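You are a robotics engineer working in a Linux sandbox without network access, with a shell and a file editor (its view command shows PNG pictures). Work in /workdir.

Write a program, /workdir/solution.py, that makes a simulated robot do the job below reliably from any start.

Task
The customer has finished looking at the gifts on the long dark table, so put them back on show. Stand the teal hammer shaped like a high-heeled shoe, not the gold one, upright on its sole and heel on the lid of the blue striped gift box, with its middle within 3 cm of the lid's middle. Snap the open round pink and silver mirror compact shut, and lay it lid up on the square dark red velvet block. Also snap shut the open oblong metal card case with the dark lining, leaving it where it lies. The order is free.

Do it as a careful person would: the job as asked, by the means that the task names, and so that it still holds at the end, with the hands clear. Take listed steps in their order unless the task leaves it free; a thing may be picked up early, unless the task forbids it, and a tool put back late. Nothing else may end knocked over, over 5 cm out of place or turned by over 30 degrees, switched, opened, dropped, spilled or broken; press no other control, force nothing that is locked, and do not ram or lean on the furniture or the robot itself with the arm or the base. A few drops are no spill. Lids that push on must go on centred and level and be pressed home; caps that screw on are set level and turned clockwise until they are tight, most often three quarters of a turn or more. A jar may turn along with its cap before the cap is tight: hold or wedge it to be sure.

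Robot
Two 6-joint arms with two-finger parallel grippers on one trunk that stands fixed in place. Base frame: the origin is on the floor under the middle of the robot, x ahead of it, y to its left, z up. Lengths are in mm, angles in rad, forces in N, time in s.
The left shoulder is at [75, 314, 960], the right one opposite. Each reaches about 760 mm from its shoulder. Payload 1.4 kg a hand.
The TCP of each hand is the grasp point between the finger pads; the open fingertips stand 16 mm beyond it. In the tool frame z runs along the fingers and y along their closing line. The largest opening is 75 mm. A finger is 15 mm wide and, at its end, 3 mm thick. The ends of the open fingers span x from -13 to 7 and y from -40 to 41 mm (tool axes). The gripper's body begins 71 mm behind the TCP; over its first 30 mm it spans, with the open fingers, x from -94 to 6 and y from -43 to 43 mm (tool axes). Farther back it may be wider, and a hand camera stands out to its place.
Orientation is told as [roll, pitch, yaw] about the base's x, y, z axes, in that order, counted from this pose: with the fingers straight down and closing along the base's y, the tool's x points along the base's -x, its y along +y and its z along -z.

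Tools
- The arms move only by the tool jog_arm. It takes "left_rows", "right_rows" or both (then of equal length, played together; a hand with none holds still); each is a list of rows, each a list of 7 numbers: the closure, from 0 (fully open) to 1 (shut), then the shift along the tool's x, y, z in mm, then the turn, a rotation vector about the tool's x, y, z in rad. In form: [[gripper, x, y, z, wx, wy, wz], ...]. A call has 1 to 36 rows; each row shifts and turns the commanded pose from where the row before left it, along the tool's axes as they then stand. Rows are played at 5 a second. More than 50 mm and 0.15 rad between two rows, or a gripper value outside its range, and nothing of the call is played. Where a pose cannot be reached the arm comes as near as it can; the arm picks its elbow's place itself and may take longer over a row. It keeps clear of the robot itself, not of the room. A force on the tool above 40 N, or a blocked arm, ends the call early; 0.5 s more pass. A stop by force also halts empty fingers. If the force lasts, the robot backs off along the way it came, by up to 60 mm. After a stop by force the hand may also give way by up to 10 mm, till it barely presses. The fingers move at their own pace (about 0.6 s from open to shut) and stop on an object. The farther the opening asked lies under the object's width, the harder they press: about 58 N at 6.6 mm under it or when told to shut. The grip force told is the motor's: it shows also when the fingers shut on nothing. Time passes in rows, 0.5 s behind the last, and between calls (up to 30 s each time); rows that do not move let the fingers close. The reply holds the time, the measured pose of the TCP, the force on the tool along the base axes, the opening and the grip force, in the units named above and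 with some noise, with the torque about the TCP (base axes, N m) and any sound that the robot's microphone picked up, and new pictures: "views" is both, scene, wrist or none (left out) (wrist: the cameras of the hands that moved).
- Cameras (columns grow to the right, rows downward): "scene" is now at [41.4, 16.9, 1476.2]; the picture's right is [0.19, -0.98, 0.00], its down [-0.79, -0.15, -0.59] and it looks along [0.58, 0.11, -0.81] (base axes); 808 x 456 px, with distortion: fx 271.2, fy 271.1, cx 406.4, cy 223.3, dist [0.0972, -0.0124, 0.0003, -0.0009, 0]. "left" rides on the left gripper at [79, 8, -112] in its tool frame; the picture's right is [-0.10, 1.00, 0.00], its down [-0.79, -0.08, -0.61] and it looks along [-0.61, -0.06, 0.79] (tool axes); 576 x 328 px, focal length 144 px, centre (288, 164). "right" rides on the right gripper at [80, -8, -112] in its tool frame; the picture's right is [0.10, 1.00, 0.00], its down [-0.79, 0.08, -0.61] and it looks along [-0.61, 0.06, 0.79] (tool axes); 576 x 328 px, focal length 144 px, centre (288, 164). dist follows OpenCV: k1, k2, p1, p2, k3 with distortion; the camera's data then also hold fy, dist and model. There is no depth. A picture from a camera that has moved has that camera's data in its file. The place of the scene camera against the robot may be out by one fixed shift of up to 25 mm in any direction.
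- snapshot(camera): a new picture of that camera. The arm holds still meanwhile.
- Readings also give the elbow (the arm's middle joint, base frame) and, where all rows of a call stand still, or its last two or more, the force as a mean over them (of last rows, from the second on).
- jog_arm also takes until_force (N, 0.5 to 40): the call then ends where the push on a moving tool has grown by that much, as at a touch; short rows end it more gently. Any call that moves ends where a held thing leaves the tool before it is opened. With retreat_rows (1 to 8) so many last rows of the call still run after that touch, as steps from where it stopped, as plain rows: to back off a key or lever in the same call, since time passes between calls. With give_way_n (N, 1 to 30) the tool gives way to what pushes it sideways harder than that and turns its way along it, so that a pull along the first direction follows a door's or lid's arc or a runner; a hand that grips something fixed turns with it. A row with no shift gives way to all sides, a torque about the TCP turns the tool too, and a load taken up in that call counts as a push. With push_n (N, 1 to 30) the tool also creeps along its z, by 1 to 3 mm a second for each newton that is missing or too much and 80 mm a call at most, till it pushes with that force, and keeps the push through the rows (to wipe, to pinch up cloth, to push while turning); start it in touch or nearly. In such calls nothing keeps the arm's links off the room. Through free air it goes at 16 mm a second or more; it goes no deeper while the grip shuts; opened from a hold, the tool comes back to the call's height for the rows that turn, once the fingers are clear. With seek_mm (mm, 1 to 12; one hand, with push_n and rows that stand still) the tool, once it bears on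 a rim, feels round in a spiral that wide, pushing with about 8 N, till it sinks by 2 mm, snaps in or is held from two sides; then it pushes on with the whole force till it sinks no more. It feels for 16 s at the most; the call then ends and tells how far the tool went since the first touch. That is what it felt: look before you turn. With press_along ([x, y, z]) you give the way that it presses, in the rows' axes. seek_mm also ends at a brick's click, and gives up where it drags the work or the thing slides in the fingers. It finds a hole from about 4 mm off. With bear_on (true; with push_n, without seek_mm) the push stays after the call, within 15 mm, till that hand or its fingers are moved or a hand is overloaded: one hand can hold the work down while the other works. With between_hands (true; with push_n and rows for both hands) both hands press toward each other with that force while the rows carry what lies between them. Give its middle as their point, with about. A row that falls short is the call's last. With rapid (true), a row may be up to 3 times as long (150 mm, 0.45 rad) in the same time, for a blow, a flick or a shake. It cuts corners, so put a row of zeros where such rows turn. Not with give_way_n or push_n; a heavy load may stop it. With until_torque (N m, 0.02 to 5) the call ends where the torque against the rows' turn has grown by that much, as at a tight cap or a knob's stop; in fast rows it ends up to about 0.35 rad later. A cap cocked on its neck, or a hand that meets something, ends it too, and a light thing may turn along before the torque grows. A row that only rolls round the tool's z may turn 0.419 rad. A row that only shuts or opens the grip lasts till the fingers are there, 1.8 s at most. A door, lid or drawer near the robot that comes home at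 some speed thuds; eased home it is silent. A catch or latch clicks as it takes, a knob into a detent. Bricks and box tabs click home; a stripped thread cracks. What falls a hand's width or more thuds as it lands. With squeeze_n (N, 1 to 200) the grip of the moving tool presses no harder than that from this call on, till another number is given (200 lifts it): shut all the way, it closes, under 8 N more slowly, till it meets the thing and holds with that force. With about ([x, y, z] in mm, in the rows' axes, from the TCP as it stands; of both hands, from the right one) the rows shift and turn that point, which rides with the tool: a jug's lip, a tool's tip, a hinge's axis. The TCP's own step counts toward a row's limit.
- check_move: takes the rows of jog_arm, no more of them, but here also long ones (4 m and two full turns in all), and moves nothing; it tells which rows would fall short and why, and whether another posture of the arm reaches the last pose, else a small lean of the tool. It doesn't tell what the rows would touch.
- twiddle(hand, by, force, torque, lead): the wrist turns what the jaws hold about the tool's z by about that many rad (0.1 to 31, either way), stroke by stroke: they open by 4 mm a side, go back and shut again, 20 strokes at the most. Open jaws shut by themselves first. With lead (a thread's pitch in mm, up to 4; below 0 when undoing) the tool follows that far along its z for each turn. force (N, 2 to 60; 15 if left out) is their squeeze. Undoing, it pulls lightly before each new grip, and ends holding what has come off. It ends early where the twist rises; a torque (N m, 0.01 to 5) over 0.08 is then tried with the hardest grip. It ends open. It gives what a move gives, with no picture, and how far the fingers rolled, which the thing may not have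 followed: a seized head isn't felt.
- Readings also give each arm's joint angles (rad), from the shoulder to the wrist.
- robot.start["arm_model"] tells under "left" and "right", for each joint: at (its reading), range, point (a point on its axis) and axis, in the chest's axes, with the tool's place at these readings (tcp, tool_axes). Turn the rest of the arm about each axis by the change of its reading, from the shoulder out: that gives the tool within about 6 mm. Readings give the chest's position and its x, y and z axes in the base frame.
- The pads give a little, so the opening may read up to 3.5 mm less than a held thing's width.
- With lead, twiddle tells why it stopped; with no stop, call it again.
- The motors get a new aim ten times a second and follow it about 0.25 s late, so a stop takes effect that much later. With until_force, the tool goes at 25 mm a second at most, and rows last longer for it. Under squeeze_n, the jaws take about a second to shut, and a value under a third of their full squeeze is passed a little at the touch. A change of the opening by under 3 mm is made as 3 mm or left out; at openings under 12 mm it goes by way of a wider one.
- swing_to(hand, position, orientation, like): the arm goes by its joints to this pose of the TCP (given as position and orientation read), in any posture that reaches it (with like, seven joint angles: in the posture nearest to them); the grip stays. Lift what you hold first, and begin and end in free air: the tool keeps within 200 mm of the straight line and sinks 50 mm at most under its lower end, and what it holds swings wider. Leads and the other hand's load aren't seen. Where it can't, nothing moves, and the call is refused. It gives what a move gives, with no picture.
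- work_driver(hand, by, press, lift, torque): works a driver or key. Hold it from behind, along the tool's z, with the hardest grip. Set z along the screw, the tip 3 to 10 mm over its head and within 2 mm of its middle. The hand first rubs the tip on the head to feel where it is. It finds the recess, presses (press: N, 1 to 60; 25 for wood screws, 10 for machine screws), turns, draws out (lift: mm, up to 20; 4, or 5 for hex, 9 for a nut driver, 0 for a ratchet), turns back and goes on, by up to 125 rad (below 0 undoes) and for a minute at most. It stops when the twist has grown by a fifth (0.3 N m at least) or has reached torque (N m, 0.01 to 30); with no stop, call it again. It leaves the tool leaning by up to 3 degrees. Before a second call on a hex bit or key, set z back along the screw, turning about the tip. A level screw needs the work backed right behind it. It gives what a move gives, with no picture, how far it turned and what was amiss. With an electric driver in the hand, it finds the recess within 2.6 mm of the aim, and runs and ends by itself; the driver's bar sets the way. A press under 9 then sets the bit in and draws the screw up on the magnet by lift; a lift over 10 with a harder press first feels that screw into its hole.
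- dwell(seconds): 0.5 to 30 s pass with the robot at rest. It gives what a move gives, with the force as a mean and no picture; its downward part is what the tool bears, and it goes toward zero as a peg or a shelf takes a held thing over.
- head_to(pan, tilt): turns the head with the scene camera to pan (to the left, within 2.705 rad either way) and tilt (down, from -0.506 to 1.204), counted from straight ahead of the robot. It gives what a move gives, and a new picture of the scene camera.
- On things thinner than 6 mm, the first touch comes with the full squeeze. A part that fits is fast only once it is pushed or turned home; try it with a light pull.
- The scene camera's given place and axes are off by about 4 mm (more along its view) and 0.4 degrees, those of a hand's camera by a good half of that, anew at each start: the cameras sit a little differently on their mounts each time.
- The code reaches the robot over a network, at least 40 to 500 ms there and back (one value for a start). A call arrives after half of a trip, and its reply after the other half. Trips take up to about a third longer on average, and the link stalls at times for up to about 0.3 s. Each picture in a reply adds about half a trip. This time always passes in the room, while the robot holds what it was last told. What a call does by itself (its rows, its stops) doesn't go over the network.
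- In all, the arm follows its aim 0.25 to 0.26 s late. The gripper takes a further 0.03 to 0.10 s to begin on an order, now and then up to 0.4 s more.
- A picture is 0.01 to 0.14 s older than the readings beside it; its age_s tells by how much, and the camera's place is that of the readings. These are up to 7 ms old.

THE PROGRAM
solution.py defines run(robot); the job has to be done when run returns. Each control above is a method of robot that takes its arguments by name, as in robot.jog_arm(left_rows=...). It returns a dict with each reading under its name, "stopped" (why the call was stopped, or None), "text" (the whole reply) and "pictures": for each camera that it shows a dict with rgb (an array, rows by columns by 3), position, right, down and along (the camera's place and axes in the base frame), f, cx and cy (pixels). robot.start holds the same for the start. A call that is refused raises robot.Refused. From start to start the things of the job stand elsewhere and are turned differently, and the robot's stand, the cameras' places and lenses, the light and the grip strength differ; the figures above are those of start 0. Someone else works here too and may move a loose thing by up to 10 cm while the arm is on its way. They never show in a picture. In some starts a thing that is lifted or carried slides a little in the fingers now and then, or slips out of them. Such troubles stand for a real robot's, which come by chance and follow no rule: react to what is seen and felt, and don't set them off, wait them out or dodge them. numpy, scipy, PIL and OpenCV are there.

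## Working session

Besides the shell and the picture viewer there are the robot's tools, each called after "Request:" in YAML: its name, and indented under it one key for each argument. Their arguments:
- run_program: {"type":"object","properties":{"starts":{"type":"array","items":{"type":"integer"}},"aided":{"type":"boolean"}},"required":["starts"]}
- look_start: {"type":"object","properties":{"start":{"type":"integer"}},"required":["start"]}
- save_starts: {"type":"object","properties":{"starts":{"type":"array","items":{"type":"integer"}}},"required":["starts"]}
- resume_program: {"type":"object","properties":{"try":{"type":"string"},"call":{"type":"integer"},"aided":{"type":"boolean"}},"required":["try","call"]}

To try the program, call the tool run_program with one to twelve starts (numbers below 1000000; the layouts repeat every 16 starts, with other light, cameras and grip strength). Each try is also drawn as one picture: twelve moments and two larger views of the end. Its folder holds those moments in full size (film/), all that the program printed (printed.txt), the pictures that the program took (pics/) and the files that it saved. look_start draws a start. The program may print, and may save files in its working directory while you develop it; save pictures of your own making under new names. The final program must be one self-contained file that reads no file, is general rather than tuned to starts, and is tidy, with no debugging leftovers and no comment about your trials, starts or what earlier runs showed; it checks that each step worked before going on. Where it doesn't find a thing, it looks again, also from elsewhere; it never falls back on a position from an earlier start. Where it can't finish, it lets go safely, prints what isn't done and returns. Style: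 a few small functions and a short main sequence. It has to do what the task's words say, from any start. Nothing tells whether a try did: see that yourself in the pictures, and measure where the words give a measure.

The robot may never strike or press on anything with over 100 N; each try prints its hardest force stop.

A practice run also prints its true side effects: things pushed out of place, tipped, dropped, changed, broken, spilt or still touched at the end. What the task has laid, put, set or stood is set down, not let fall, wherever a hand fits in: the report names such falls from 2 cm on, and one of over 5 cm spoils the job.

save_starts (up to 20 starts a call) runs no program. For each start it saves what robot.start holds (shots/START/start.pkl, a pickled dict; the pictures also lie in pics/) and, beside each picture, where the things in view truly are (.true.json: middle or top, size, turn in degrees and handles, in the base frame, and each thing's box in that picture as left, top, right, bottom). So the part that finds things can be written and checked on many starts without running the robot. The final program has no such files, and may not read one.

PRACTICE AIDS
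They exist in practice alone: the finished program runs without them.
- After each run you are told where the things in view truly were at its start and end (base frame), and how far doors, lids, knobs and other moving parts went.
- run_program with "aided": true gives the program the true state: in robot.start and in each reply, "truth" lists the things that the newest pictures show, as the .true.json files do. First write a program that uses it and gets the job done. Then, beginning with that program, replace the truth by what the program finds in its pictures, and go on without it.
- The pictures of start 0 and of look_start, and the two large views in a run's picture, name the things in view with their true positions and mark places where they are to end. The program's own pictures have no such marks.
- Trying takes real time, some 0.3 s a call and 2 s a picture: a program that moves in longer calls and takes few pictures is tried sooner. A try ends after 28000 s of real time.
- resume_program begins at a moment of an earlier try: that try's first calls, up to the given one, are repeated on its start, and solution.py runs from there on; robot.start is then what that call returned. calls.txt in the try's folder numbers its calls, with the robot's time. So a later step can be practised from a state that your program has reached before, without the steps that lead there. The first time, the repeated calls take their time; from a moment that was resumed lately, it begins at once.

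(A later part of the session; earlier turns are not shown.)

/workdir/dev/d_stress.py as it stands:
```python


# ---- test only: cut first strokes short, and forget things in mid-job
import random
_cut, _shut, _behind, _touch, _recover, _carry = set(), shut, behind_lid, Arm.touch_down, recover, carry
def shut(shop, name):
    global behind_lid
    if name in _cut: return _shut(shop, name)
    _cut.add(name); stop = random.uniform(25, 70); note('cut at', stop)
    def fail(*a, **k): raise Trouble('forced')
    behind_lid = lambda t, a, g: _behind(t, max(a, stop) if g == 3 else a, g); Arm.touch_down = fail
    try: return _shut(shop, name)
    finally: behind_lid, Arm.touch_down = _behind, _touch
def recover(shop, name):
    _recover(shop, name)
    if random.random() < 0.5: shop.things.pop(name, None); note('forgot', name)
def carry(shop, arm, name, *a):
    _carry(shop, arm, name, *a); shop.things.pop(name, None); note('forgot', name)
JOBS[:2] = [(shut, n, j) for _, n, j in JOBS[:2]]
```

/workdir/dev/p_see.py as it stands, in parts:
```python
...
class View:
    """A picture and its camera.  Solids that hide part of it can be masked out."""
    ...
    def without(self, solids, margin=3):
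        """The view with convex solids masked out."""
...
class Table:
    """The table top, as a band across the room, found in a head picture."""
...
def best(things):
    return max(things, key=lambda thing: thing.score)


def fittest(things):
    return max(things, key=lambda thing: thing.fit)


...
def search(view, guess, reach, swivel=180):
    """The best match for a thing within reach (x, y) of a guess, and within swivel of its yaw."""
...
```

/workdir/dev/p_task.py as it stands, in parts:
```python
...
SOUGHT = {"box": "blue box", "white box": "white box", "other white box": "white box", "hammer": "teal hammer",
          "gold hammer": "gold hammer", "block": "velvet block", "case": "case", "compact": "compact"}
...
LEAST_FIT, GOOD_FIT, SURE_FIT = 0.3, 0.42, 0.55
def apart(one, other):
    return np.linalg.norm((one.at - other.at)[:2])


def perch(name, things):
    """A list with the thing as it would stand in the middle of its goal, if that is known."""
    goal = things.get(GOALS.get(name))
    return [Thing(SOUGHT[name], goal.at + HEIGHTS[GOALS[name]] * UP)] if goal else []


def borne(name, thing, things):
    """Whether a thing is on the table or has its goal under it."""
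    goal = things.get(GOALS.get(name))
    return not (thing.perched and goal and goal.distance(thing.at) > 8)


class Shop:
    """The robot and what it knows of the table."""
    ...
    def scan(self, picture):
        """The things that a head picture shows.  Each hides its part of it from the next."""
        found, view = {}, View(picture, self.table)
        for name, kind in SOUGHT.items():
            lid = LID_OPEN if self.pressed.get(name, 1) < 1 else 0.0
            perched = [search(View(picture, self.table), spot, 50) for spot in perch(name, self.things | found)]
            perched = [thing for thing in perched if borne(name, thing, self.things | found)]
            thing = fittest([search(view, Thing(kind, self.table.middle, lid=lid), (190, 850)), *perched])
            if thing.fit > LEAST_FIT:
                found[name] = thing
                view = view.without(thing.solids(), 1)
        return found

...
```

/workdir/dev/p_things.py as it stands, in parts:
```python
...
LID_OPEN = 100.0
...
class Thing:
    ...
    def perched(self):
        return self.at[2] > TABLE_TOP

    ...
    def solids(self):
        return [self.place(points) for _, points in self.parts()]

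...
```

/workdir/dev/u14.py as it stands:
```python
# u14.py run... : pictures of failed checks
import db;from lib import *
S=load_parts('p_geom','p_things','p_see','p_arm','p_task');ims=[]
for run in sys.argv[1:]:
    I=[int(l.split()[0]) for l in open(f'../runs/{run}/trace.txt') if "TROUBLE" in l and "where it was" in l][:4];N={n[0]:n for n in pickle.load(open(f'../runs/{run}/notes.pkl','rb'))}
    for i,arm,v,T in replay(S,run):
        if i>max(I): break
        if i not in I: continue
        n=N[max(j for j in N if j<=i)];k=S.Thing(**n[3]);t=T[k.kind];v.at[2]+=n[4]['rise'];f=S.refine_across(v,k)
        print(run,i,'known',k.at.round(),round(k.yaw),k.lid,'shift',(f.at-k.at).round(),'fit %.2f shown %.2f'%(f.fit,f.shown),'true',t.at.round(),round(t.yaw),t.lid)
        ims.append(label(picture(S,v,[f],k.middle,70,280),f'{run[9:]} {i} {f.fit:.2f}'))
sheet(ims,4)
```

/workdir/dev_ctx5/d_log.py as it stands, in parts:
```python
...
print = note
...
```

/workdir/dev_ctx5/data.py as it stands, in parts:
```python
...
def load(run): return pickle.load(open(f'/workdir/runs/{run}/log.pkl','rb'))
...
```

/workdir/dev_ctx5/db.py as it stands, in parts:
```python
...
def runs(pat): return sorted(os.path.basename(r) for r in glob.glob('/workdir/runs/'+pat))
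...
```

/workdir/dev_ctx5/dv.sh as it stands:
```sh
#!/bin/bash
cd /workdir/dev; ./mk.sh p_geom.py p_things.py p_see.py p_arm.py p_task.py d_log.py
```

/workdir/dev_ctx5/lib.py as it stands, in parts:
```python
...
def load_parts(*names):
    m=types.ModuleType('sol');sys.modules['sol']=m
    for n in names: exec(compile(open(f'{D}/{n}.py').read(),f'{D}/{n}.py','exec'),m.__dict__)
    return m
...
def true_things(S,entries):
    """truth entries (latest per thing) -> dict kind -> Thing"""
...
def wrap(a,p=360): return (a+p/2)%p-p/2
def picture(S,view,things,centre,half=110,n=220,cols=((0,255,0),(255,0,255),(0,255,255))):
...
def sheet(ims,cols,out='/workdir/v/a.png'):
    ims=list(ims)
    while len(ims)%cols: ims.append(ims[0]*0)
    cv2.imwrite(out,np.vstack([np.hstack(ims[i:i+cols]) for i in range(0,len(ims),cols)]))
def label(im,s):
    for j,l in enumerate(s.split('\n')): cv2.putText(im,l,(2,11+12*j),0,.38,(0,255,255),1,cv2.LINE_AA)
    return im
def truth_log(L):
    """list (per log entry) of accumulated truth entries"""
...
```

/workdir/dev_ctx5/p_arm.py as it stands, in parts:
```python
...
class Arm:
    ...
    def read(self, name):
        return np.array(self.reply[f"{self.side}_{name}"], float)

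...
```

```bash
cd /workdir/dev && python3 u14.py 024_start305 024_start219 024_start307; cat lib.py; cat b1.py; cat b3.py
```

```text
024_start305 125 known [426. -56. 760.] -99 0.0 shift [4. 0. 3.] fit -0.06 shown 1.00 true [429. -64. 760.] -100 0
024_start305 139 known [424. -57. 760.] -100 0.0 shift [5. 0. 4.] fit -0.08 shown 1.00 true [429. -64. 760.] -100 0
024_start305 148 known [431. -58. 760.] -102 0.0 shift [-2.  4.  2.] fit 0.22 shown 1.00 true [429. -64. 760.] -100 0
024_start305 162 known [426. -55. 760.] -96 0.0 shift [3. 1. 2.] fit 0.12 shown 1.00 true [429. -64. 760.] -100 0
024_start219 121 known [ 610. -123.  760.] -249 0.0 shift [-1.  1.  1.] fit 0.28 shown 1.00 true [ 604. -128.  760.] -248 0
024_start219 136 known [ 609. -122.  760.] 116 0.0 shift [ 0. -4.  1.] fit 0.16 shown 1.00 true [ 604. -128.  760.] -248 0
024_start219 150 known [ 609. -126.  760.] 112 0.0 shift [-1.  1.  2.] fit 0.25 shown 1.00 true [ 604. -128.  760.] -248 0
024_start219 166 known [ 610. -125.  760.] 115 0.0 shift [-1.  1.  2.] fit 0.28 shown 1.00 true [ 604. -128.  760.] -248 0
024_start307 84 known [ 514. -377.  760.] 160 72.0 shift [-37.   1. -20.] fit -0.60 shown 0.53 true [ 547. -309.  760.] 64 100
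024_start307 134 known [ 555. -305.  760.] -116 0.0 shift [1. 1. 3.] fit 0.26 shown 1.00 true [ 548. -307.  760.] 65 0
024_start307 152 known [ 554. -300.  760.] -109 0.0 shift [ 2. -1.  3.] fit 0.20 shown 1.00 true [ 548. -307.  760.] 65 0
024_start307 163 known [ 553. -309.  760.] 61 0.0 shift [-0.  4.  6.] fit 0.26 shown 1.00 true [ 548. -307.  760.] 65 0
import sys,types,os
D=os.path.dirname(os.path.abspath(__file__))
def load_parts(*names):
    m=types.ModuleType('sol');sys.modules['sol']=m
    for n in names: exec(compile(open(f'{D}/{n}.py').read(),f'{D}/{n}.py','exec'),m.__dict__)
    return m
import numpy as np,cv2,pickle
def load(run): return pickle.load(open(f'/workdir/runs/{run}/log.pkl','rb'))
def true_things(S,entries):
    """truth entries (latest per thing) -> dict kind -> Thing"""
    T={}
    for t in entries:
        n=t['name'];c=np.array(t['centre'],float)
        if 'size' not in t: continue
        at=np.array([c[0],c[1],t['foot_top_z'][0]])
        if n=='shoe hammer': T.setdefault('h',[]).append(S.Thing('teal hammer',at,t['yaw']))
        if n=='stock box lid' and t['size'][0]==168: T['blue box']=S.Thing('blue box',at-[0,0,53],t['yaw'])
        if n=='velvet plinth': T['velvet block']=S.Thing('velvet block',at,t['yaw'])
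        if n=='card case': T['case']=S.Thing('case',at,t['yaw'],100)
        if n=='mirror compact': T['compact']=S.Thing('compact',at,t['yaw']-90,100)
    for t in entries:
        if t['name']=='teal card case lid' and 'case' in T: T['case'].lid=round(t['now']) if t['now']>3 else 0
        if t['name']=='pink mirror compact lid' and 'compact' in T: T['compact'].lid=round(t['now']) if t['now']>3 else 0
    h=T.pop('h',[])
    if len(h)==2: T['teal hammer']=h[0];T['gold hammer']=h[1];h[1].kind='gold hammer'
    return T
def wrap(a,p=360): return (a+p/2)%p-p/2
def picture(S,view,things,centre,half=110,n=220,cols=((0,255,0),(255,0,255),(0,255,255))):
    along=centre-view.at;d=np.linalg.norm(along);along=along/d
    right=S.unit(np.cross(view.axes[:,1],along));down=np.cross(along,right)
    g=np.linspace(-half,half,n);X,Y=np.meshgrid(g,g)
    P=centre+X[...,None]*right+Y[...,None]*down
    px=view.project(P).astype(np.float32)
    im=cv2.remap(view.rgb,px,None,cv2.INTER_CUBIC)[...,::-1];im=(255*(im/255)**.75).astype(np.uint8).copy()
    im[cv2.remap(view.free,px,None,cv2.INTER_NEAREST)==0,0]=120
    for t,c in zip(things,cols):
        for _,p in t.parts():
            q=t.place(p)-view.at;u=(np.c_[q@right,q@down]/np.maximum(q@along,5)[:,None]*d+half)/(2*half)*(n-1)
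            cv2.polylines(im,[cv2.convexHull(np.int32(u*8))],True,c,1,cv2.LINE_AA,3)
    return im
def sheet(ims,cols,out='/workdir/v/a.png'):
    ims=list(ims)
    while len(ims)%cols: ims.append(ims[0]*0)
    cv2.imwrite(out,np.vstack([np.hstack(ims[i:i+cols]) for i in range(0,len(ims),cols)]))
def label(im,s):
    for j,l in enumerate(s.split('\n')): cv2.putText(im,l,(2,11+12*j),0,.38,(0,255,255),1,cv2.LINE_AA)
    return im
def truth_log(L):
    """list (per log entry) of accumulated truth entries"""
    hs=[]
    for n,k,o in L:
        h=[t for t in o.get('truth',[]) if t['name']=='shoe hammer']
        if len(h)==2: hs=sorted(h,key=lambda t:t['centre'][1]);break
    def key(t):
        if t['name']=='shoe hammer' and hs: return 'h1' if np.linalg.norm(np.subtract(t['centre'],hs[1]['centre']))<25 else 'h0'
        return t['name']+str(t.get('size',[0])[0] if 'box' in t['name'] else '')
    T={}
    for n,k,o in L:
        for t in o.get('truth',[]): T.setdefault(key(t),t)
    out=[]
    for n,k,o in L:
        for t in o.get('truth',[]): T[key(t)]=t
        out.append([T[k] for k in sorted(T)])
    return out
class Fake:
    def __init__(s,start): s.start=start
    def jog_arm(s,**k): return s.o
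def replay(S,run):
    """yields (i, arm, view, true things) for every hand picture, with the arm's skew learnt as in the run"""
    L=load(run);TL=truth_log(L);r=Fake(L[0][2])
    sc=[o['pictures']['scene'] for n,k,o in L[1:] if 'scene' in o.get('pictures',{})]
    tab=S.Table(S.View(sc[0]));A={s:S.Arm(r,s) for s in('left','right')}
    for i,(n,k,o) in enumerate(L):
        for side,a in A.items():
            if i and side in o.get('pictures',{}):
                r.o=o;a.reply=o;yield i,a,a.look(tab),true_things(S,TL[i])
def explain(S,view,thing,n=230):
    """picture | picture with outlines | score per pixel"""
    P=S.Patch(view,thing,1,.6);sh=P.draw(thing);st=np.arange(-P.half,P.half+1)
    px=view.project(P.eye+P.ray(np.dstack(np.meshgrid(st,st)))).astype(np.float32)
    im=cv2.remap(view.rgb,px,None,cv2.INTER_CUBIC)[...,::-1];im=(255*(im/255)**.7).astype(np.uint8)
    c=lambda m:m[P.reach:-P.reach,P.reach:-P.reach]
    e=sum(c(P.maps[k])*m for k,m in sh.items());whole=sum(sh.values());e=e-c(P.spill)*(cv2.dilate(whole,P.halo)-whole)
    E=np.dstack([e*0,np.clip(e,0,1),np.clip(-e,0,1)])*255
    ys,xs=np.nonzero(whole);h=max(np.ptp(ys),np.ptp(xs))/2+18;M=np.array([[n/2/h,0,n/2-n/2/h*(xs.min()+xs.max())/2],[0,n/2/h,n/2-n/2/h*(ys.min()+ys.max())/2]])
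    W=lambda a:cv2.warpAffine(a,M,(n,n))
    im=W(np.ascontiguousarray(im));o=im.copy()
    for k,m in sh.items(): cv2.drawContours(o,cv2.findContours(np.uint8(W(m)>.5),cv2.RETR_LIST,cv2.CHAIN_APPROX_NONE)[0],-1,(0,255,0) if k in('other','mirror','dark') else (255,0,255),1)
    return np.hstack([im,o,W(E.astype(np.uint8))])[::-1,::-1].copy()
# b1.py c|h [step] : perched matches on true cases and on empty goals
import db;from lib import *
from multiprocessing import Pool
S=load_parts('p_geom','p_things','p_see','p_arm','p_task')
B=[e for e in pickle.load(open('bench.pkl','rb')) if (e['name']=='compact')==(sys.argv[1]=='c')]
step=int(sys.argv[2]) if len(sys.argv)>2 else 1
B=[e for e in B if e['pos']]+[e for e in B if not e['pos']][::step]
class A:
    def look(s,t): return s.v
    def gauge_height(s,v,t): return t
def one(i):
    e=B[i];rng=np.random.default_rng(i);T={k:S.Thing(k,*x) for k,x in e['T'].items()}
    arm=A();arm.v=db.view(S,e);arm.v.at=arm.v.at+rng.normal(0,2,3)
    shop=S.Shop.__new__(S.Shop);shop.table=arm.v.table;shop.pressed={}
    shop.things={n:S.replace(T[k],close=True) for n,k in S.SOUGHT.items() if k in T}
    name='compact' if e['name']=='compact' else 'hammer';t=T[e['name']];shop.spot_neighbours=lambda *a:0
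    if e['pos']:
        shop.things[name]=S.replace(t,at=t.at+np.r_[rng.normal(0,6,2),0],yaw=t.yaw+rng.normal(0,8),lid=0.)
        shop.things[name].at[2]=S.perch(name,shop.things)[0].at[2]
        f=shop.spot(arm,name)
    else:
        f=S.search(shop.look(arm,name),S.perch(name,shop.things)[0],70)
        if not S.borne(name,f,shop.things): f.fit=0
    return f.fit,np.linalg.norm(f.at-t.at),wrap(f.yaw-t.yaw),f.__dict__,arm.v.at
if __name__=='__main__':
    with Pool(2) as p: R=p.map(one,range(len(B)),2)
    pos=np.array([e['pos'] for e in B]);F=np.array([r[:3] for r in R])
    print('pos',pos.sum(),'fit pct',np.percentile(F[pos,0],[0,3,10,50]).round(2),'err pct',np.percentile(F[pos,1],[50,90,97,100]).round(0),'bad',((F[pos,1]>15)|(F[pos,0]<.3)).sum())
    print('neg',(~pos).sum(),'fit pct',np.percentile(F[~pos,0],[50,90,97,100]).round(2),'>.3:',(F[~pos,0]>.3).sum(),'>.2:',(F[~pos,0]>.2).sum())
    bad=np.where(pos,F[:,0]-(F[:,1]>15),9).argsort()[:10].tolist()+np.where(~pos,-F[:,0],9).argsort()[:10].tolist();ims=[]
    for i in bad:
        v=db.view(S,B[i]);v.at=R[i][4];f=S.Thing(**R[i][3])
        ims.append(label(picture(S,v,[f],f.middle,80 if sys.argv[1]=='c' else 140,200),f"{B[i]['run'][:3]}_{B[i]['run'][9:]} {B[i]['i']} {'POS' if pos[i] else 'neg'}\nfit {F[i,0]:.2f} err {F[i,1]:.0f}"))
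    sheet(ims,5)
# b3.py pattern... : hand views, old against new matching, from near the truth
import db;from lib import *
from multiprocessing import Pool
O=load_parts('p_geom','p_things','p_see_old','p_arm','p_task');S=load_parts('p_geom','p_things','p_see','p_arm','p_task')
def one(run):
    N={n[0]:n for n in pickle.load(open(f'../runs/{run}/notes.pkl','rb'))};out=[]
    for d in db.views(S,run):
        if d['i'] not in N: continue
        kind=S.SOUGHT[N[d['i']][2]];t=d['T'].get(kind)
        if t is None or not db.sees(d,t): continue
        row=[]
        for M in(O,S):
            f=M.search(db.view(M,d),M.Thing(kind,t.at+[5,-5,0],t.yaw+5,t.lid),30);row+=[f.fit,S.apart(f,t),abs(wrap(f.yaw-t.yaw,S.SYMMETRY.get(kind,360)))]
        out.append((f"{kind} {t.lid>0} {t.at[2]>770}",run,d['i'],row))
    return out
if __name__=='__main__':
    with Pool(2) as p: R=sum(p.map(one,[r for p in sys.argv[1:] for r in db.runs(p)],1),[])
    for k in sorted({r[0] for r in R}):
        Q=[r for r in R if r[0]==k];A=np.array([r[3] for r in Q]);j=(A[:,3]-A[:,0]).argmin()
        print(k,len(Q),'fit min/med old %.2f %.2f new %.2f %.2f'%(A[:,0].min(),np.median(A[:,0]),A[:,3].min(),np.median(A[:,3])),'err max %.0f %.0f'%(A[:,1].max(),A[:,4].max()),'worst drop',Q[j][1],Q[j][2],A[j].round(2)[[0,3]])
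```

```bash
cd /workdir/dev && sed -i 's/return self.at\[2\] > TABLE_TOP$/return self.at[2] > TABLE_TOP + 20/' p_things.py && grep -n "TABLE_TOP + 20" p_things.py && python3 u14.py 024_start305 024_start219 024_start307; cat db.py; cat b2.py; cat ev.py
```

```text
108:        return self.at[2] > TABLE_TOP + 20
024_start305 125 known [426. -56. 760.] -99 0.0 shift [ 3. -0.  2.] fit 0.54 shown 1.00 true [429. -64. 760.] -100 0
024_start305 139 known [424. -57. 760.] -100 0.0 shift [4. 1. 4.] fit 0.48 shown 1.00 true [429. -64. 760.] -100 0
024_start305 148 known [431. -58. 760.] -102 0.0 shift [-2.  4.  1.] fit 0.77 shown 1.00 true [429. -64. 760.] -100 0
024_start305 162 known [426. -55. 760.] -96 0.0 shift [2. 1. 2.] fit 0.61 shown 1.00 true [429. -64. 760.] -100 0
024_start219 121 known [ 610. -123.  760.] -249 0.0 shift [-1.  1.  1.] fit 0.84 shown 1.00 true [ 604. -128.  760.] -248 0
024_start219 136 known [ 609. -122.  760.] 116 0.0 shift [-0. -5.  1.] fit 0.81 shown 1.00 true [ 604. -128.  760.] -248 0
024_start219 150 known [ 609. -126.  760.] 112 0.0 shift [-1.  2.  3.] fit 0.81 shown 1.00 true [ 604. -128.  760.] -248 0
024_start219 166 known [ 610. -125.  760.] 115 0.0 shift [-2.  2.  2.] fit 0.82 shown 1.00 true [ 604. -128.  760.] -248 0
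024_start307 84 known [ 514. -377.  760.] 160 72.0 shift [-37.   1. -20.] fit -0.60 shown 0.53 true [ 547. -309.  760.] 64 100
024_start307 134 known [ 555. -305.  760.] -116 0.0 shift [1. 1. 3.] fit 0.81 shown 1.00 true [ 548. -307.  760.] 65 0
024_start307 152 known [ 554. -300.  760.] -109 0.0 shift [2. 0. 4.] fit 0.81 shown 1.00 true [ 548. -307.  760.] 65 0
024_start307 163 known [ 553. -309.  760.] 61 0.0 shift [-1.  5.  6.] fit 0.86 shown 1.00 true [ 548. -307.  760.] 65 0
# cache of hand views with truth:  db.build(runs), db.views(S, run)
from lib import *
import glob
def build(S,run):
    out=[]
    for i,arm,v,T in replay(S,run):
        out.append(dict(i=i,side=arm.side,at=v.at,axes=v.axes,focal=v.focal,centre=v.centre,rgb=v.rgb,free=np.packbits(v.free),table=v.table.__dict__,
                        T={k:(t.at,t.yaw,t.lid) for k,t in T.items()},width=arm.read('width'),tcp=arm.position,tool=arm.axes))
    pickle.dump(out,open(f'/workdir/runs/{run}/views.pkl','wb'))
def views(S,run):
    if not os.path.exists(f'/workdir/runs/{run}/views.pkl'): build(S,run)
    for d in pickle.load(open(f'/workdir/runs/{run}/views.pkl','rb')):
        d['T']={k:S.Thing(k,*x) for k,x in d['T'].items()};d['run']=run
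        yield d
def view(S,d):
    tab=S.Table.__new__(S.Table);tab.__dict__=d['table']
    v=S.View(dict(rgb=d['rgb'],position=d['at'],right=d['axes'][:,0],down=d['axes'][:,1],along=d['axes'][:,2],f=d['focal'][0],cx=d['centre'][0]+.5,cy=d['centre'][1]+.5),tab)
    v.free=np.unpackbits(d['free']).reshape(v.free.shape);return v
def runs(pat): return sorted(os.path.basename(r) for r in glob.glob('/workdir/runs/'+pat))
def sees(d,t,maxd=330):
    p=(t.at+[0,0,t.bounds()[1][2]/2]-d['at'])@d['axes']
    if p[2]<30 or np.linalg.norm(p)>maxd: return False
    u=p[:2]/p[2]*d['focal']+d['centre'];return 60<u[0]<516 and 20<u[1]<290
# b2.py pattern... : head scan, true score against best rival
import db;from lib import *
from multiprocessing import Pool
S=load_parts('p_geom','p_things','p_see','p_arm','p_task')
def one(run):
    L=load(run);TL=truth_log(L);i=[j for j,(n,k,o) in enumerate(L) if n=='head_to'][0]
    T=true_things(S,TL[i]);sh=S.Shop.__new__(S.Shop);p=L[i][2]['pictures']['scene'];sh.table=S.Table(S.View(p))
    sh.things={};sh.pressed=dict(case=0,compact=0);F=sh.scan(p)
    v=S.View(p,sh.table).without([s for t in F.values() for s in t.solids()],1);out={}
    for name in NAMES:
        kind=S.SOUGHT[name];f=F.get(name)
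        for lid in ((100.,0.) if name in S.HINGES else (0.,)):
            r=S.search(v,S.Thing(kind,sh.table.middle,lid=lid),(190,850))
            out[name,lid]=(f.score if f else 0,f.fit if f else 0,S.apart(f,T[kind]) if f and kind in T else -1,r.score,r.fit,*r.at[:2])
    pad=[t for t in TL[i] if t['name']=='order pad']
    c=v.sample(np.array([[pad[0]['centre']]],float))[0][0,0]-sh.table.colour(v,np.array(pad[0]['centre'],float)) if pad else np.zeros(3)
    return out,c
NAMES=sys.argv[1].split(',')
if __name__=='__main__':
    R=[r for p in sys.argv[2:] for r in db.runs(p)]
    with Pool(2) as p: O=p.map(one,R,1)
    C=np.array([c for o,c in O if c.any()]);print('pad',C.min(0).round(2),C.max(0).round(2))
    for k in O[0][0]:
        A=np.array([o[k] for o,c in O]);print(k,'true score min',np.sort(A[:,0])[:3].round(),'fit min',A[:,1].min().round(2),'err max',A[:,2].max().round())
        for j in np.argsort(-A[:,3])[:4]: print('    rival',R[j],'%d fit %.2f at %d %d'%tuple(A[j,3:]),'true %d'%A[j,0])
# ev.py pattern : summary of aided runs
import db;from lib import *
S=load_parts('p_geom','p_things')
for r in sorted(db.runs(sys.argv[1]),key=lambda r:int(r.split('start')[1].split('_')[0])):
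    L=load(r);TL=truth_log(L);tr=open(f'/workdir/runs/{r}/trace.txt').read().split('\n')
    T=[true_things(S,t) for t in TL];s=''
    if 'compact' in T[-1]:
        c=[t['compact'] for t in T];k=[j for j in range(1,len(c)) if c[j].lid!=c[j-1].lid]
        if k: s+=f" lid slid {np.linalg.norm(c[k[-1]].at-c[k[0]-1].at):.0f}"
        e=T[-1];f=[t['now'] for t in TL[-1] if t['name']=='velvet corner']
        s+=f" | case {np.linalg.norm(e['case'].at-T[0]['case'].at):.0f} lid {e['case'].lid} | comp {((e['compact'].at-e['velvet block'].at)@e['velvet block'].axes).round()} flap {f}"
        if 'teal hammer' in e: s+=f" | ham {((e['teal hammer'].at-e['blue box'].at)@e['teal hammer'].axes).round()}"
    print(r,f"{len(L)} calls {L[-1][2].get('time',0):.0f}s",s)
    for l in tr:
        if any(k in l for k in('TROUBLE','Not done','Error','stopped')): print('     ',l[:150])
```

```bash
cd /workdir/dev && for r in 301 304 307; do echo == $r; grep -v "^[0-9]* *\(plan\|touch\|survey \(blue\|teal\|gold\|velvet\)\)" ../runs/024_start$r/trace.txt | cut -c1-130 | head -50; done; ls ../runs | grep 024
```

```text
== 301
0 cut at 56.2
6 survey case (550 88 760) yaw -91 lid 100 fit 0.72 shown 0.99
6 survey compact (580 -20 760) yaw -175 lid 100 fit 0.69 shown 1.00
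10 spot case case (562 70 760) yaw -93 lid 100 fit 0.74 shown 0.98 rise -5.8
14 check case [ 3.5  3.3 -0.3]
18 check case [4.3 2.7 1. ]
25 TROUBLE forced
25 Setback with the case: forced.
27 forgot case
33 TROUBLE there is no sign of the case
33 Setback with the case: there is no sign of the case.
33 forgot case
36 TROUBLE there is no sign of the case
36 Setback with the case: there is no sign of the case.
39 TROUBLE there is no sign of the case
39 Setback with the case: there is no sign of the case.
39 forgot case
42 TROUBLE there is no sign of the case
42 Setback with the case: there is no sign of the case.
42 forgot case
45 TROUBLE there is no sign of the case
45 Setback with the case: there is no sign of the case.
48 TROUBLE there is no sign of the case
48 Setback with the case: there is no sign of the case.
48 forgot case
51 TROUBLE there is no sign of the case
51 Setback with the case: there is no sign of the case.
54 TROUBLE there is no sign of the case
54 Setback with the case: there is no sign of the case.
54 forgot case
57 TROUBLE there is no sign of the case
57 Setback with the case: there is no sign of the case.
57 Not done: shutting the card case.
57 cut at 64.8
61 spot compact compact (596 -26 760) yaw 178 lid 100 fit 0.56 shown 1.00 rise 0.0
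64 check compact [ 3.9 -3.1  0.2]
71 check compact [ 2.4 -1.4  1.3]
78 TROUBLE forced
78 Setback with the compact: forced.
80 forgot compact
84 survey compact (587 -19 760) yaw 6 lid 100 fit 0.81 shown 1.00
88 spot compact compact (595 -25 760) yaw -178 lid 35 fit 0.44 shown 1.00 rise 0.0
91 check compact [ 1.6 -1.5 -0. ]
95 check compact [ 3.3 -2.2  1.2]
107   ! click
115 spot compact compact (598 -30 760) yaw -180 lid 0 fit 0.80 shown 1.00 rise 0.0
118 spot block velvet block (709 -154 760) yaw 101 lid 0 fit 0.64 shown 1.00 rise 5.2
121 spot compact compact (605 -23 760) yaw -179 lid 0 fit 0.90 shown 1.00 rise 5.2
125 check compact [ 1.3 -0.5  1.9]
128 check compact [ 1.8 -1.   3.2]
== 304
0 cut at 42.1
6 survey case (393 213 760) yaw -89 lid 100 fit 0.75 shown 1.00
6 survey compact (455 -96 760) yaw -102 lid 100 fit 0.83 shown 1.00
10 spot case case (384 197 760) yaw -90 lid 100 fit 0.88 shown 0.99 rise 0.9
13 check case [ 1.5  3.6 -1.3]
17 check case [ 1.3  3.6 -1.7]
24 TROUBLE forced
24 Setback with the case: forced.
26 forgot case
31 survey case (717 263 760) yaw -146 lid 100 fit 0.32 shown 0.94
31 survey compact (455 -96 760) yaw -102 lid 100 fit 0.83 shown 1.00
34 spot case case (575 131 760) yaw -166 lid 100 fit 0.08 shown 0.26 rise 0.9
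37 spot case case (538 248 760) yaw 170 lid 100 fit 0.08 shown 0.27 rise 0.9
40 spot case case (536 239 760) yaw 163 lid 100 fit 0.08 shown 0.27 rise 0.9
44 spot case case (559 362 760) yaw -30 lid 55 fit 0.00 shown 0.00 rise 0.9
44 TROUBLE the case can't be made out
44 Setback with the case: the case can't be made out.
50 survey case (717 254 760) yaw -179 lid 100 fit 0.31 shown 0.97
50 survey compact (455 -96 760) yaw -102 lid 100 fit 0.83 shown 1.00
54 spot case case (557 348 760) yaw -48 lid 100 fit 0.00 shown 0.00 rise 0.9
59 spot case case (571 123 760) yaw -163 lid 100 fit 0.10 shown 0.26 rise 0.9
62 spot case case (546 230 760) yaw -174 lid 100 fit 0.08 shown 0.28 rise 0.9
65 spot case case (546 200 760) yaw -179 lid 100 fit 0.08 shown 0.27 rise 0.9
65 TROUBLE the case can't be made out
65 Setback with the case: the case can't be made out.
67 forgot case
71 survey case (718 250 760) yaw -143 lid 100 fit 0.31 shown 0.93
71 survey compact (455 -96 760) yaw -102 lid 100 fit 0.83 shown 1.00
75 spot case case (539 258 760) yaw 158 lid 100 fit 0.06 shown 0.27 rise 0.9
78 spot case case (539 268 760) yaw 144 lid 100 fit 0.05 shown 0.28 rise 0.9
81 spot case case (572 125 760) yaw -166 lid 100 fit 0.09 shown 0.26 rise 0.9
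84 spot case case (541 267 760) yaw 154 lid 100 fit 0.05 shown 0.27 rise 0.9
84 TROUBLE the case can't be made out
84 Setback with the case: the case can't be made out.
90 survey case (718 254 760) yaw -178 lid 100 fit 0.33 shown 0.98
90 survey compact (455 -96 760) yaw -102 lid 100 fit 0.83 shown 1.00
94 spot case case (653 104 760) yaw 58 lid 0 fit -0.13 shown 1.00 rise 0.9
97 spot case case (655 102 760) yaw 60 lid 0 fit -0.14 shown 1.00 rise 0.9
100 spot case case (553 341 760) yaw -39 lid 100 fit 0.00 shown 0.00 rise 0.9
105 spot case case (525 146 760) yaw -149 lid 100 fit 0.08 shown 0.25 rise 0.9
105 TROUBLE the case can't be made out
105 Setback with the case: the case can't be made out.
108 survey case (718 250 760) yaw -148 lid 100 fit 0.30 shown 0.94
108 survey compact (455 -96 760) yaw -102 lid 100 fit 0.83 shown 1.00
111 spot case case (525 137 760) yaw -144 lid 100 fit 0.07 shown 0.25 rise 0.9
114 spot case case (659 105 760) yaw 60 lid 0 fit -0.12 shown 1.00 rise 0.9
117 spot case case (520 256 760) yaw 115 lid 100 fit -0.10 shown 0.46 rise 0.9
120 spot case case (719 445 760) yaw 173 lid 35 fit 0.08 shown 0.91 rise 0.9
120 TROUBLE the case can't be made out
120 Setback with the case: the case can't be made out.
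== 307
0 cut at 30.0
5 survey case (487 -47 760) yaw -89 lid 100 fit 0.77 shown 0.99
5 survey compact (517 -355 760) yaw 164 lid 100 fit 0.68 shown 1.00
9 spot case case (479 -67 760) yaw -90 lid 100 fit 0.78 shown 1.00 rise 3.2
12 check case [ 0.9 -0.7  0.6]
16 check case [ 1.1 -1.6  1.1]
23 TROUBLE forced
23 Setback with the case: forced.
25 forgot case
31 survey case (435 -979 760) yaw 68 lid 100 fit 0.48 shown 1.00
31 survey compact (517 -355 760) yaw 164 lid 100 fit 0.68 shown 1.00
34 spot case case (588 -1154 760) yaw -24 lid 86 fit 0.55 shown 1.00 rise 3.2
34 TROUBLE it is out of reach
34 Setback with the case: it is out of reach.
34 TROUBLE it is out of reach
34 Setback with the case: it is out of reach.
39 survey case (435 -979 760) yaw 60 lid 100 fit 0.48 shown 1.00
39 survey compact (517 -355 760) yaw 164 lid 100 fit 0.68 shown 1.00
42 spot case case (602 -1135 760) yaw -45 lid 72 fit 0.50 shown 1.00 rise 3.2
42 TROUBLE it is out of reach
42 Setback with the case: it is out of reach.
42 forgot case
47 survey case (435 -979 760) yaw 73 lid 100 fit 0.45 shown 1.00
47 survey compact (517 -355 760) yaw 164 lid 100 fit 0.68 shown 1.00
50 spot case case (601 -1137 760) yaw -45 lid 72 fit 0.50 shown 1.00 rise 3.2
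50 TROUBLE it is out of reach
50 Setback with the case: it is out of reach.
50 forgot case
55 survey case (435 -979 760) yaw 70 lid 100 fit 0.46 shown 1.00
55 survey compact (517 -355 760) yaw 164 lid 100 fit 0.68 shown 1.00
58 spot case case (587 -1155 760) yaw -26 lid 86 fit 0.57 shown 1.00 rise 3.2
58 TROUBLE it is out of reach
58 Setback with the case: it is out of reach.
63 survey case (435 -986 760) yaw 61 lid 100 fit 0.52 shown 1.00
63 survey compact (517 -355 760) yaw 164 lid 100 fit 0.68 shown 1.00
66 spot case case (436 -1075 760) yaw 111 lid 100 fit 0.59 shown 1.00 rise 3.2
66 TROUBLE it is out of reach
66 Setback with the case: it is out of reach.
66 TROUBLE it is out of reach
66 Setback with the case: it is out of reach.
66 TROUBLE it is out of reach
66 Setback with the case: it is out of reach.
66 forgot case
71 survey case (435 -986 760) yaw 63 lid 100 fit 0.51 shown 1.00
71 survey compact (517 -355 760) yaw 164 lid 100 fit 0.68 shown 1.00
74 spot case case (586 -1163 760) yaw -31 lid 86 fit 0.59 shown 1.00 rise 3.2
74 TROUBLE it is out of reach
74 Setback with the case: it is out of reach.
74 Not done: shutting the card case.
74 cut at 33.6
024_start219
024_start300
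024_start301
024_start302
024_start303
024_start304
024_start305
024_start307
```

```bash
cd /workdir/dev && cat > u15.py <<'E'
# u15.py run:call... : head scan for the case with several lid angles
import db;from lib import *
S=load_parts('p_geom','p_things','p_see','p_arm','p_task');ims=[]
for a in sys.argv[1:]:
    run,i=a.split(':');i=int(i);L=load(run);TL=truth_log(L)
    first=[o['pictures']['scene'] for n,k,o in L[1:] if 'scene' in o.get('pictures',{})][0]
    j=[j for j,(n,k,o) in enumerate(L) if n=='head_to' and j<=i][-1];p=L[j][2]['pictures']['scene'];T=true_things(S,TL[j])
    sh=S.Shop.__new__(S.Shop);sh.table=S.Table(S.View(first));sh.things={};sh.pressed=dict(case=0,compact=0);F=sh.scan(p)
    v=S.View(p,sh.table).without([s for n,t in F.items() if n not in('case','compact') for s in t.solids()],1);t=T['case']
    print(run,j,L[j][1],'true',t.at.round(),round(t.yaw),t.lid)
    for lid in (100.,70.,50.,35.,0.):
        r=S.search(v,S.Thing('case',sh.table.middle,lid=lid),(190,850));print('   ',lid,r.at.round(),round(wrap(r.yaw)),'score %d fit %.2f'%(r.score,r.fit))
        if lid in(100,50): ims.append(label(picture(S,v,[r],r.middle,130,220),f'{run[9:]} {lid} {r.fit:.2f}'))
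    ims.append(picture(S,v,[],t.middle,130,220))
sheet(ims,6)
E
python3 u15.py 024_start301:31 024_start304:31 024_start307:31 024_start300:40 024_start302:40 024_start303:40
```

```text
024_start301 31 {'pan': 0.1, 'tilt': 0.95} true [564.  78. 760.] -91 56
    100.0 [549.  73. 760.] -114 score 1239 fit 0.12
    70.0 [551.  85. 760.] -90 score 4227 fit 0.43
    50.0 [554.  87. 760.] -93 score 6264 fit 0.61
    35.0 [556.  87. 760.] -93 score 2831 fit 0.27
    0.0 [693.  48. 760.] -92 score 43 fit 0.01
024_start304 31 {'pan': 0.55, 'tilt': 0.95} true [380. 201. 760.] -90 43
    100.0 [717. 263. 760.] -146 score 3169 fit 0.32
    70.0 [718. 266. 760.] -146 score 2758 fit 0.29
    50.0 [393. 209. 760.] -90 score 6058 fit 0.57
    35.0 [395. 213. 760.] -92 score 6698 fit 0.62
    0.0 [397. 214. 760.] -90 score 1573 fit 0.16
024_start307 31 {'pan': -0.4, 'tilt': 0.95} true [481. -68. 760.] -89 30
    100.0 [ 435. -979.  760.] 68 score 4517 fit 0.48
    70.0 [ 436. -980.  760.] 68 score 3863 fit 0.43
    50.0 [ 436. -983.  760.] 76 score 3323 fit 0.39
    35.0 [491. -52. 760.] -88 score 5724 fit 0.54
    0.0 [499. -47. 760.] -88 score 4840 fit 0.51
024_start300 34 {'pan': 0.1, 'tilt': 0.95} true [430.  89. 760.] -90 100
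    100.0 [442. 102. 760.] -88 score 8041 fit 0.76
    70.0 [430. 115. 760.] -180 score 6475 fit 0.62
    50.0 [449. 115. 760.] -172 score 5153 fit 0.52
    35.0 [448. 115. 760.] -174 score 1588 fit 0.16
    0.0 [588. 116. 760.] -90 score 85 fit 0.01
024_start302 6 {'pan': 0.1, 'tilt': 0.95} true [430.  91. 760.] -90 100
    100.0 [440.  67. 760.] -89 score 7847 fit 0.75
    70.0 [429.  80. 760.] -180 score 6329 fit 0.60
    50.0 [450.  81. 760.] -176 score 5195 fit 0.52
    35.0 [447.  80. 760.] -179 score 1636 fit 0.16
    0.0 [663. 734. 760.] 171 score 0 fit 0.00
024_start303 6 {'pan': 0.1, 'tilt': 0.95} true [380. 201. 760.] -90 100
    100.0 [370. 179. 760.] -89 score 8099 fit 0.74
    70.0 [361. 191. 760.] -178 score 6658 fit 0.63
    50.0 [378. 193. 760.] -164 score 4315 fit 0.42
    35.0 [377. 195. 760.] -170 score 793 fit 0.08
    0.0 [578. 129. 760.] -86 score 187 fit 0.03
```

View /workdir/v/a.png

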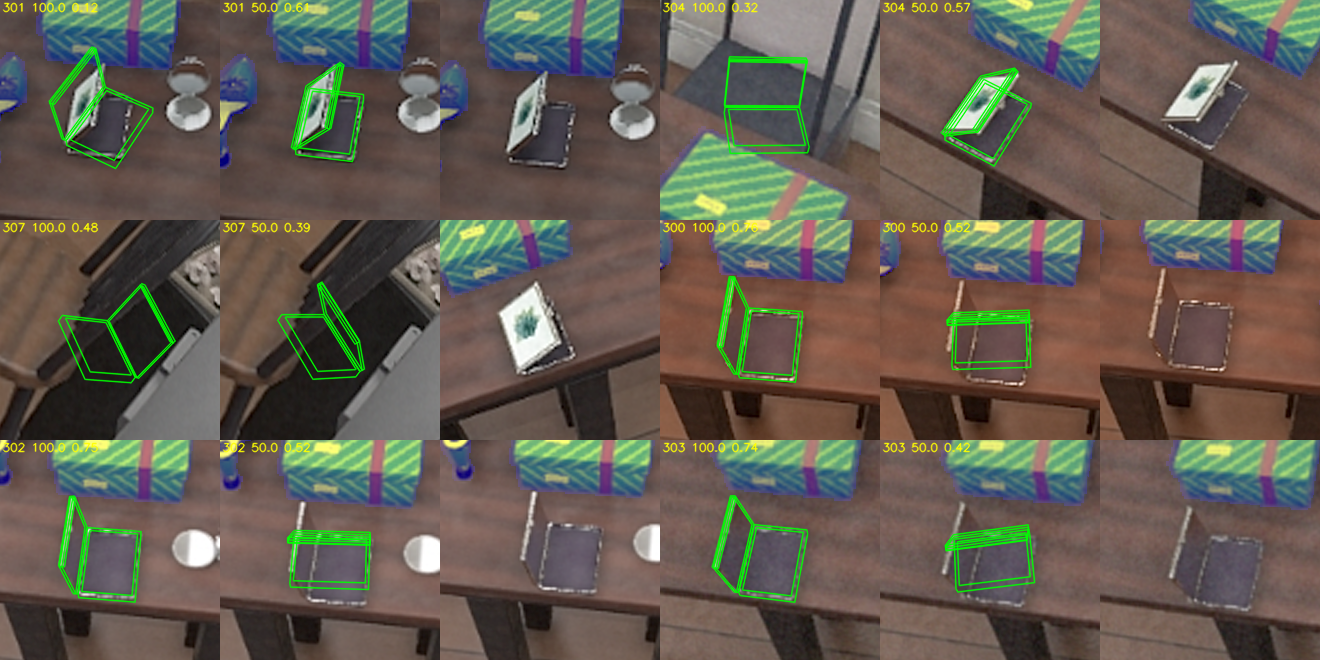

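```bash
cd /workdir/dev && cat t7.py; ls ../shots | wc -l; cat > u16.py <<'E'
from lib import *
import glob,json
S=load_parts('p_geom','p_things','p_see','p_arm','p_task')
R={}
for f in glob.glob('/workdir/shots/*/pics/*scene*.true.json'):
    J=json.load(open(f));J=J if isinstance(J,list) else J.get('things',J)
    for t in J:
        if 'centre' in t: R.setdefault(t['name'],[]).append(t['centre'])
for k,v in sorted(R.items()):
    v=np.array(v);d=np.minimum(*[np.linalg.norm(v[:,:2]-[75,s*314],axis=1) for s in(1,-1)])
    print(k,len(v),v.min(0).round(),v.max(0).round(),'reach',d.max().round())
E
python3 u16.py
```

```text
# head survey test
import db,time;from lib import *
S=load_parts('p_geom','p_things','p_see','p_arm','p_task')
for run in db.runs(sys.argv[1]):
    L=load(run);TL=truth_log(L)
    for i,(n,k,o) in enumerate(L):
        if n!='head_to' or (len(sys.argv)>2)!=(i>12): continue
        T=true_things(S,TL[i]);sh=S.Shop.__new__(S.Shop);p=o['pictures']['scene'];sh.table=S.Table(S.View(p))
        sh.things={};sh.pressed={k:T[k].lid==0 for k in("case","compact")};t0=time.time();F=sh.scan(p)
        print(run,i,'%.0fs'%(time.time()-t0),end=' ')
        for name,kind in S.SOUGHT.items():
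            f=F.get(name)
            if f is None: print('|',name,'-',end=' ')
            elif kind in T: print('|',name[:4],*(f.at-T[kind].at).round(0).astype(int)[:2+int(abs(f.at[2]-T[kind].at[2])>3)],round(wrap(f.yaw-T[kind].yaw,S.SYMMETRY.get(kind,360))),'%.2f'%f.fit,end=' ')
            else: print('| w',*f.at[:2].round(0).astype(int),'%.2f'%f.fit,end=' ')
        print(flush=True)
96
card case 96 [380. -66. 765.] [563. 220. 765.] reach 541.0
mirror compact 96 [ 415. -378.  763.] [603.  10. 763.] reach 592.0
order pad 70 [420. 726. 766.] [520. 776. 766.] reach 608.0
pink mirror compact lid 96 [ 380. -389.  793.] [629.  35. 793.] reach 624.0
shoe hammer 188 [414. 121. 798.] [688. 590. 798.] reach 641.0
stock box 56 [ 540. -476.  790.] [678. 220. 794.] reach 647.0
stock box lid 113 [ 540. -526.  815.] [723. 220. 823.] reach 689.0
teal card case lid 96 [380. -23. 803.] [563. 263. 803.] reach 524.0
velvet corner 80 [ 450. -369.  791.] [687.  79. 791.] reach 616.0
velvet plinth 96 [ 409. -361.  775.] [714.  36. 775.] reach 643.0
```

```bash
cd /workdir/dev && python3 - <<'E'
s=open('p_task.py').read()
old=s[s.index("            lid = LID_OPEN if self.pressed.get"):s.index("            if thing.fit > LEAST_FIT:\n                found[name]")]
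new='''            lids = (LID_OPEN, LID_OPEN / 2, 0.0) if self.pressed.get(name, 1) < 1 else (0.0,)
            lying = best(search(view, Thing(kind, self.table.middle, lid=lid), (190, 740)) for lid in lids)
            perched = [search(View(picture, self.table), spot, 50) for spot in perch(name, self.things | found)]
            thing = fittest([lying, *(thing for thing in perched if borne(name, thing, self.things | found))])
'''
open('p_task.py','w').write(s.replace(old,new))
E
cat > b4.py <<'E'
# b4.py pattern... : every head scan against the truth; prints only the odd ones
import db,time;from lib import *
from multiprocessing import Pool
S=load_parts('p_geom','p_things','p_see','p_arm','p_task')
def one(run):
    try: L=load(run)
    except Exception: return []
    TL=truth_log(L);H=[j for j,(n,k,o) in enumerate(L) if n=='head_to'];out=[]
    if not H or not TL[H[0]]: return []
    tab=S.Table(S.View(L[H[0]][2]['pictures']['scene']));last=None
    for i in H:
        T=true_things(S,TL[i]);p=L[i][2]['pictures']['scene']
        if not {'case','compact'}<=set(T): continue
        key=(L[i][1]['pan'],T['case'].lid,T['compact'].lid,*T['compact'].at.round(-1))
        if key in [o[0] for o in out]: continue
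        sh=S.Shop.__new__(S.Shop);sh.table=tab;sh.things={};sh.pressed={k:float(T[k].lid==0) for k in("case","compact")};t0=time.time();F=sh.scan(p)
        out.append((key,run,i,time.time()-t0,{n:(S.apart(F[n],T[k]) if n in F else 999,F[n].fit if n in F else 0,F[n].lid if n in F else -1,T[k].lid) for n,k in S.SOUGHT.items() if k in T}))
    return out
if __name__=='__main__':
    with Pool(2) as p: R=sum(p.map(one,[r for p in sys.argv[1:] for r in db.runs(p)],1),[])
    print(len(R),'scans, time',np.percentile([r[3] for r in R],[50,100]).round(1))
    for n in S.SOUGHT:
        A=np.array([r[4][n] for r in R if n in r[4]])
        if len(A): print(n,'err pct',np.percentile(A[:,0],[50,95,100]).round(),'fit pct',np.percentile(A[:,1],[0,5,50]).round(2))
    for key,run,i,_,d in R:
        for n,(e,f,l,tl) in d.items():
            if e>40 or (n in S.HINGES and abs(l-tl)>30): print(run,i,'pan',key[0],n,'err %.0f fit %.2f lid %.0f true %.0f'%(e,f,l,tl))
E
ls ../runs | cut -c1-3 | uniq -c | tr '\n' ' '; time python3 b4.py '024*' '02[0-3]*' '01[4-7]*'
```

```text
      1 002       1 003       1 004       8 005       1 006       1 007       6 008       4 009       6 010       7 011      10 012       2 013       1 014      10 015      12 016      12 017      12 018      12 019       2 020       1 021       1 022       1 023       8 024 71 scans, time [15.4 19.3]
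box err pct [18. 27. 29.] fit pct [0.8  0.81 0.83]
hammer err pct [16. 29. 32.] fit pct [0.54 0.59 0.65]
gold hammer err pct [16. 31. 36.] fit pct [0.38 0.41 0.49]
block err pct [ 19.  27. 999.] fit pct [0.   0.33 0.67]
case err pct [17. 26. 29.] fit pct [0.51 0.53 0.73]
compact err pct [18. 26. 29.] fit pct [0.54 0.66 0.81]
024_start303 151 pan 0.1 block err 999 fit 0.00 lid -1 true 0
real	9m18.388s
user	18m16.762s
sys	0m2.161s
```

```bash
cd /workdir/dev && ./mk.sh p_geom.py p_things.py p_see.py p_arm.py p_task.py d_log.py d_stress.py
```

```text
1167 ../solution.py
```

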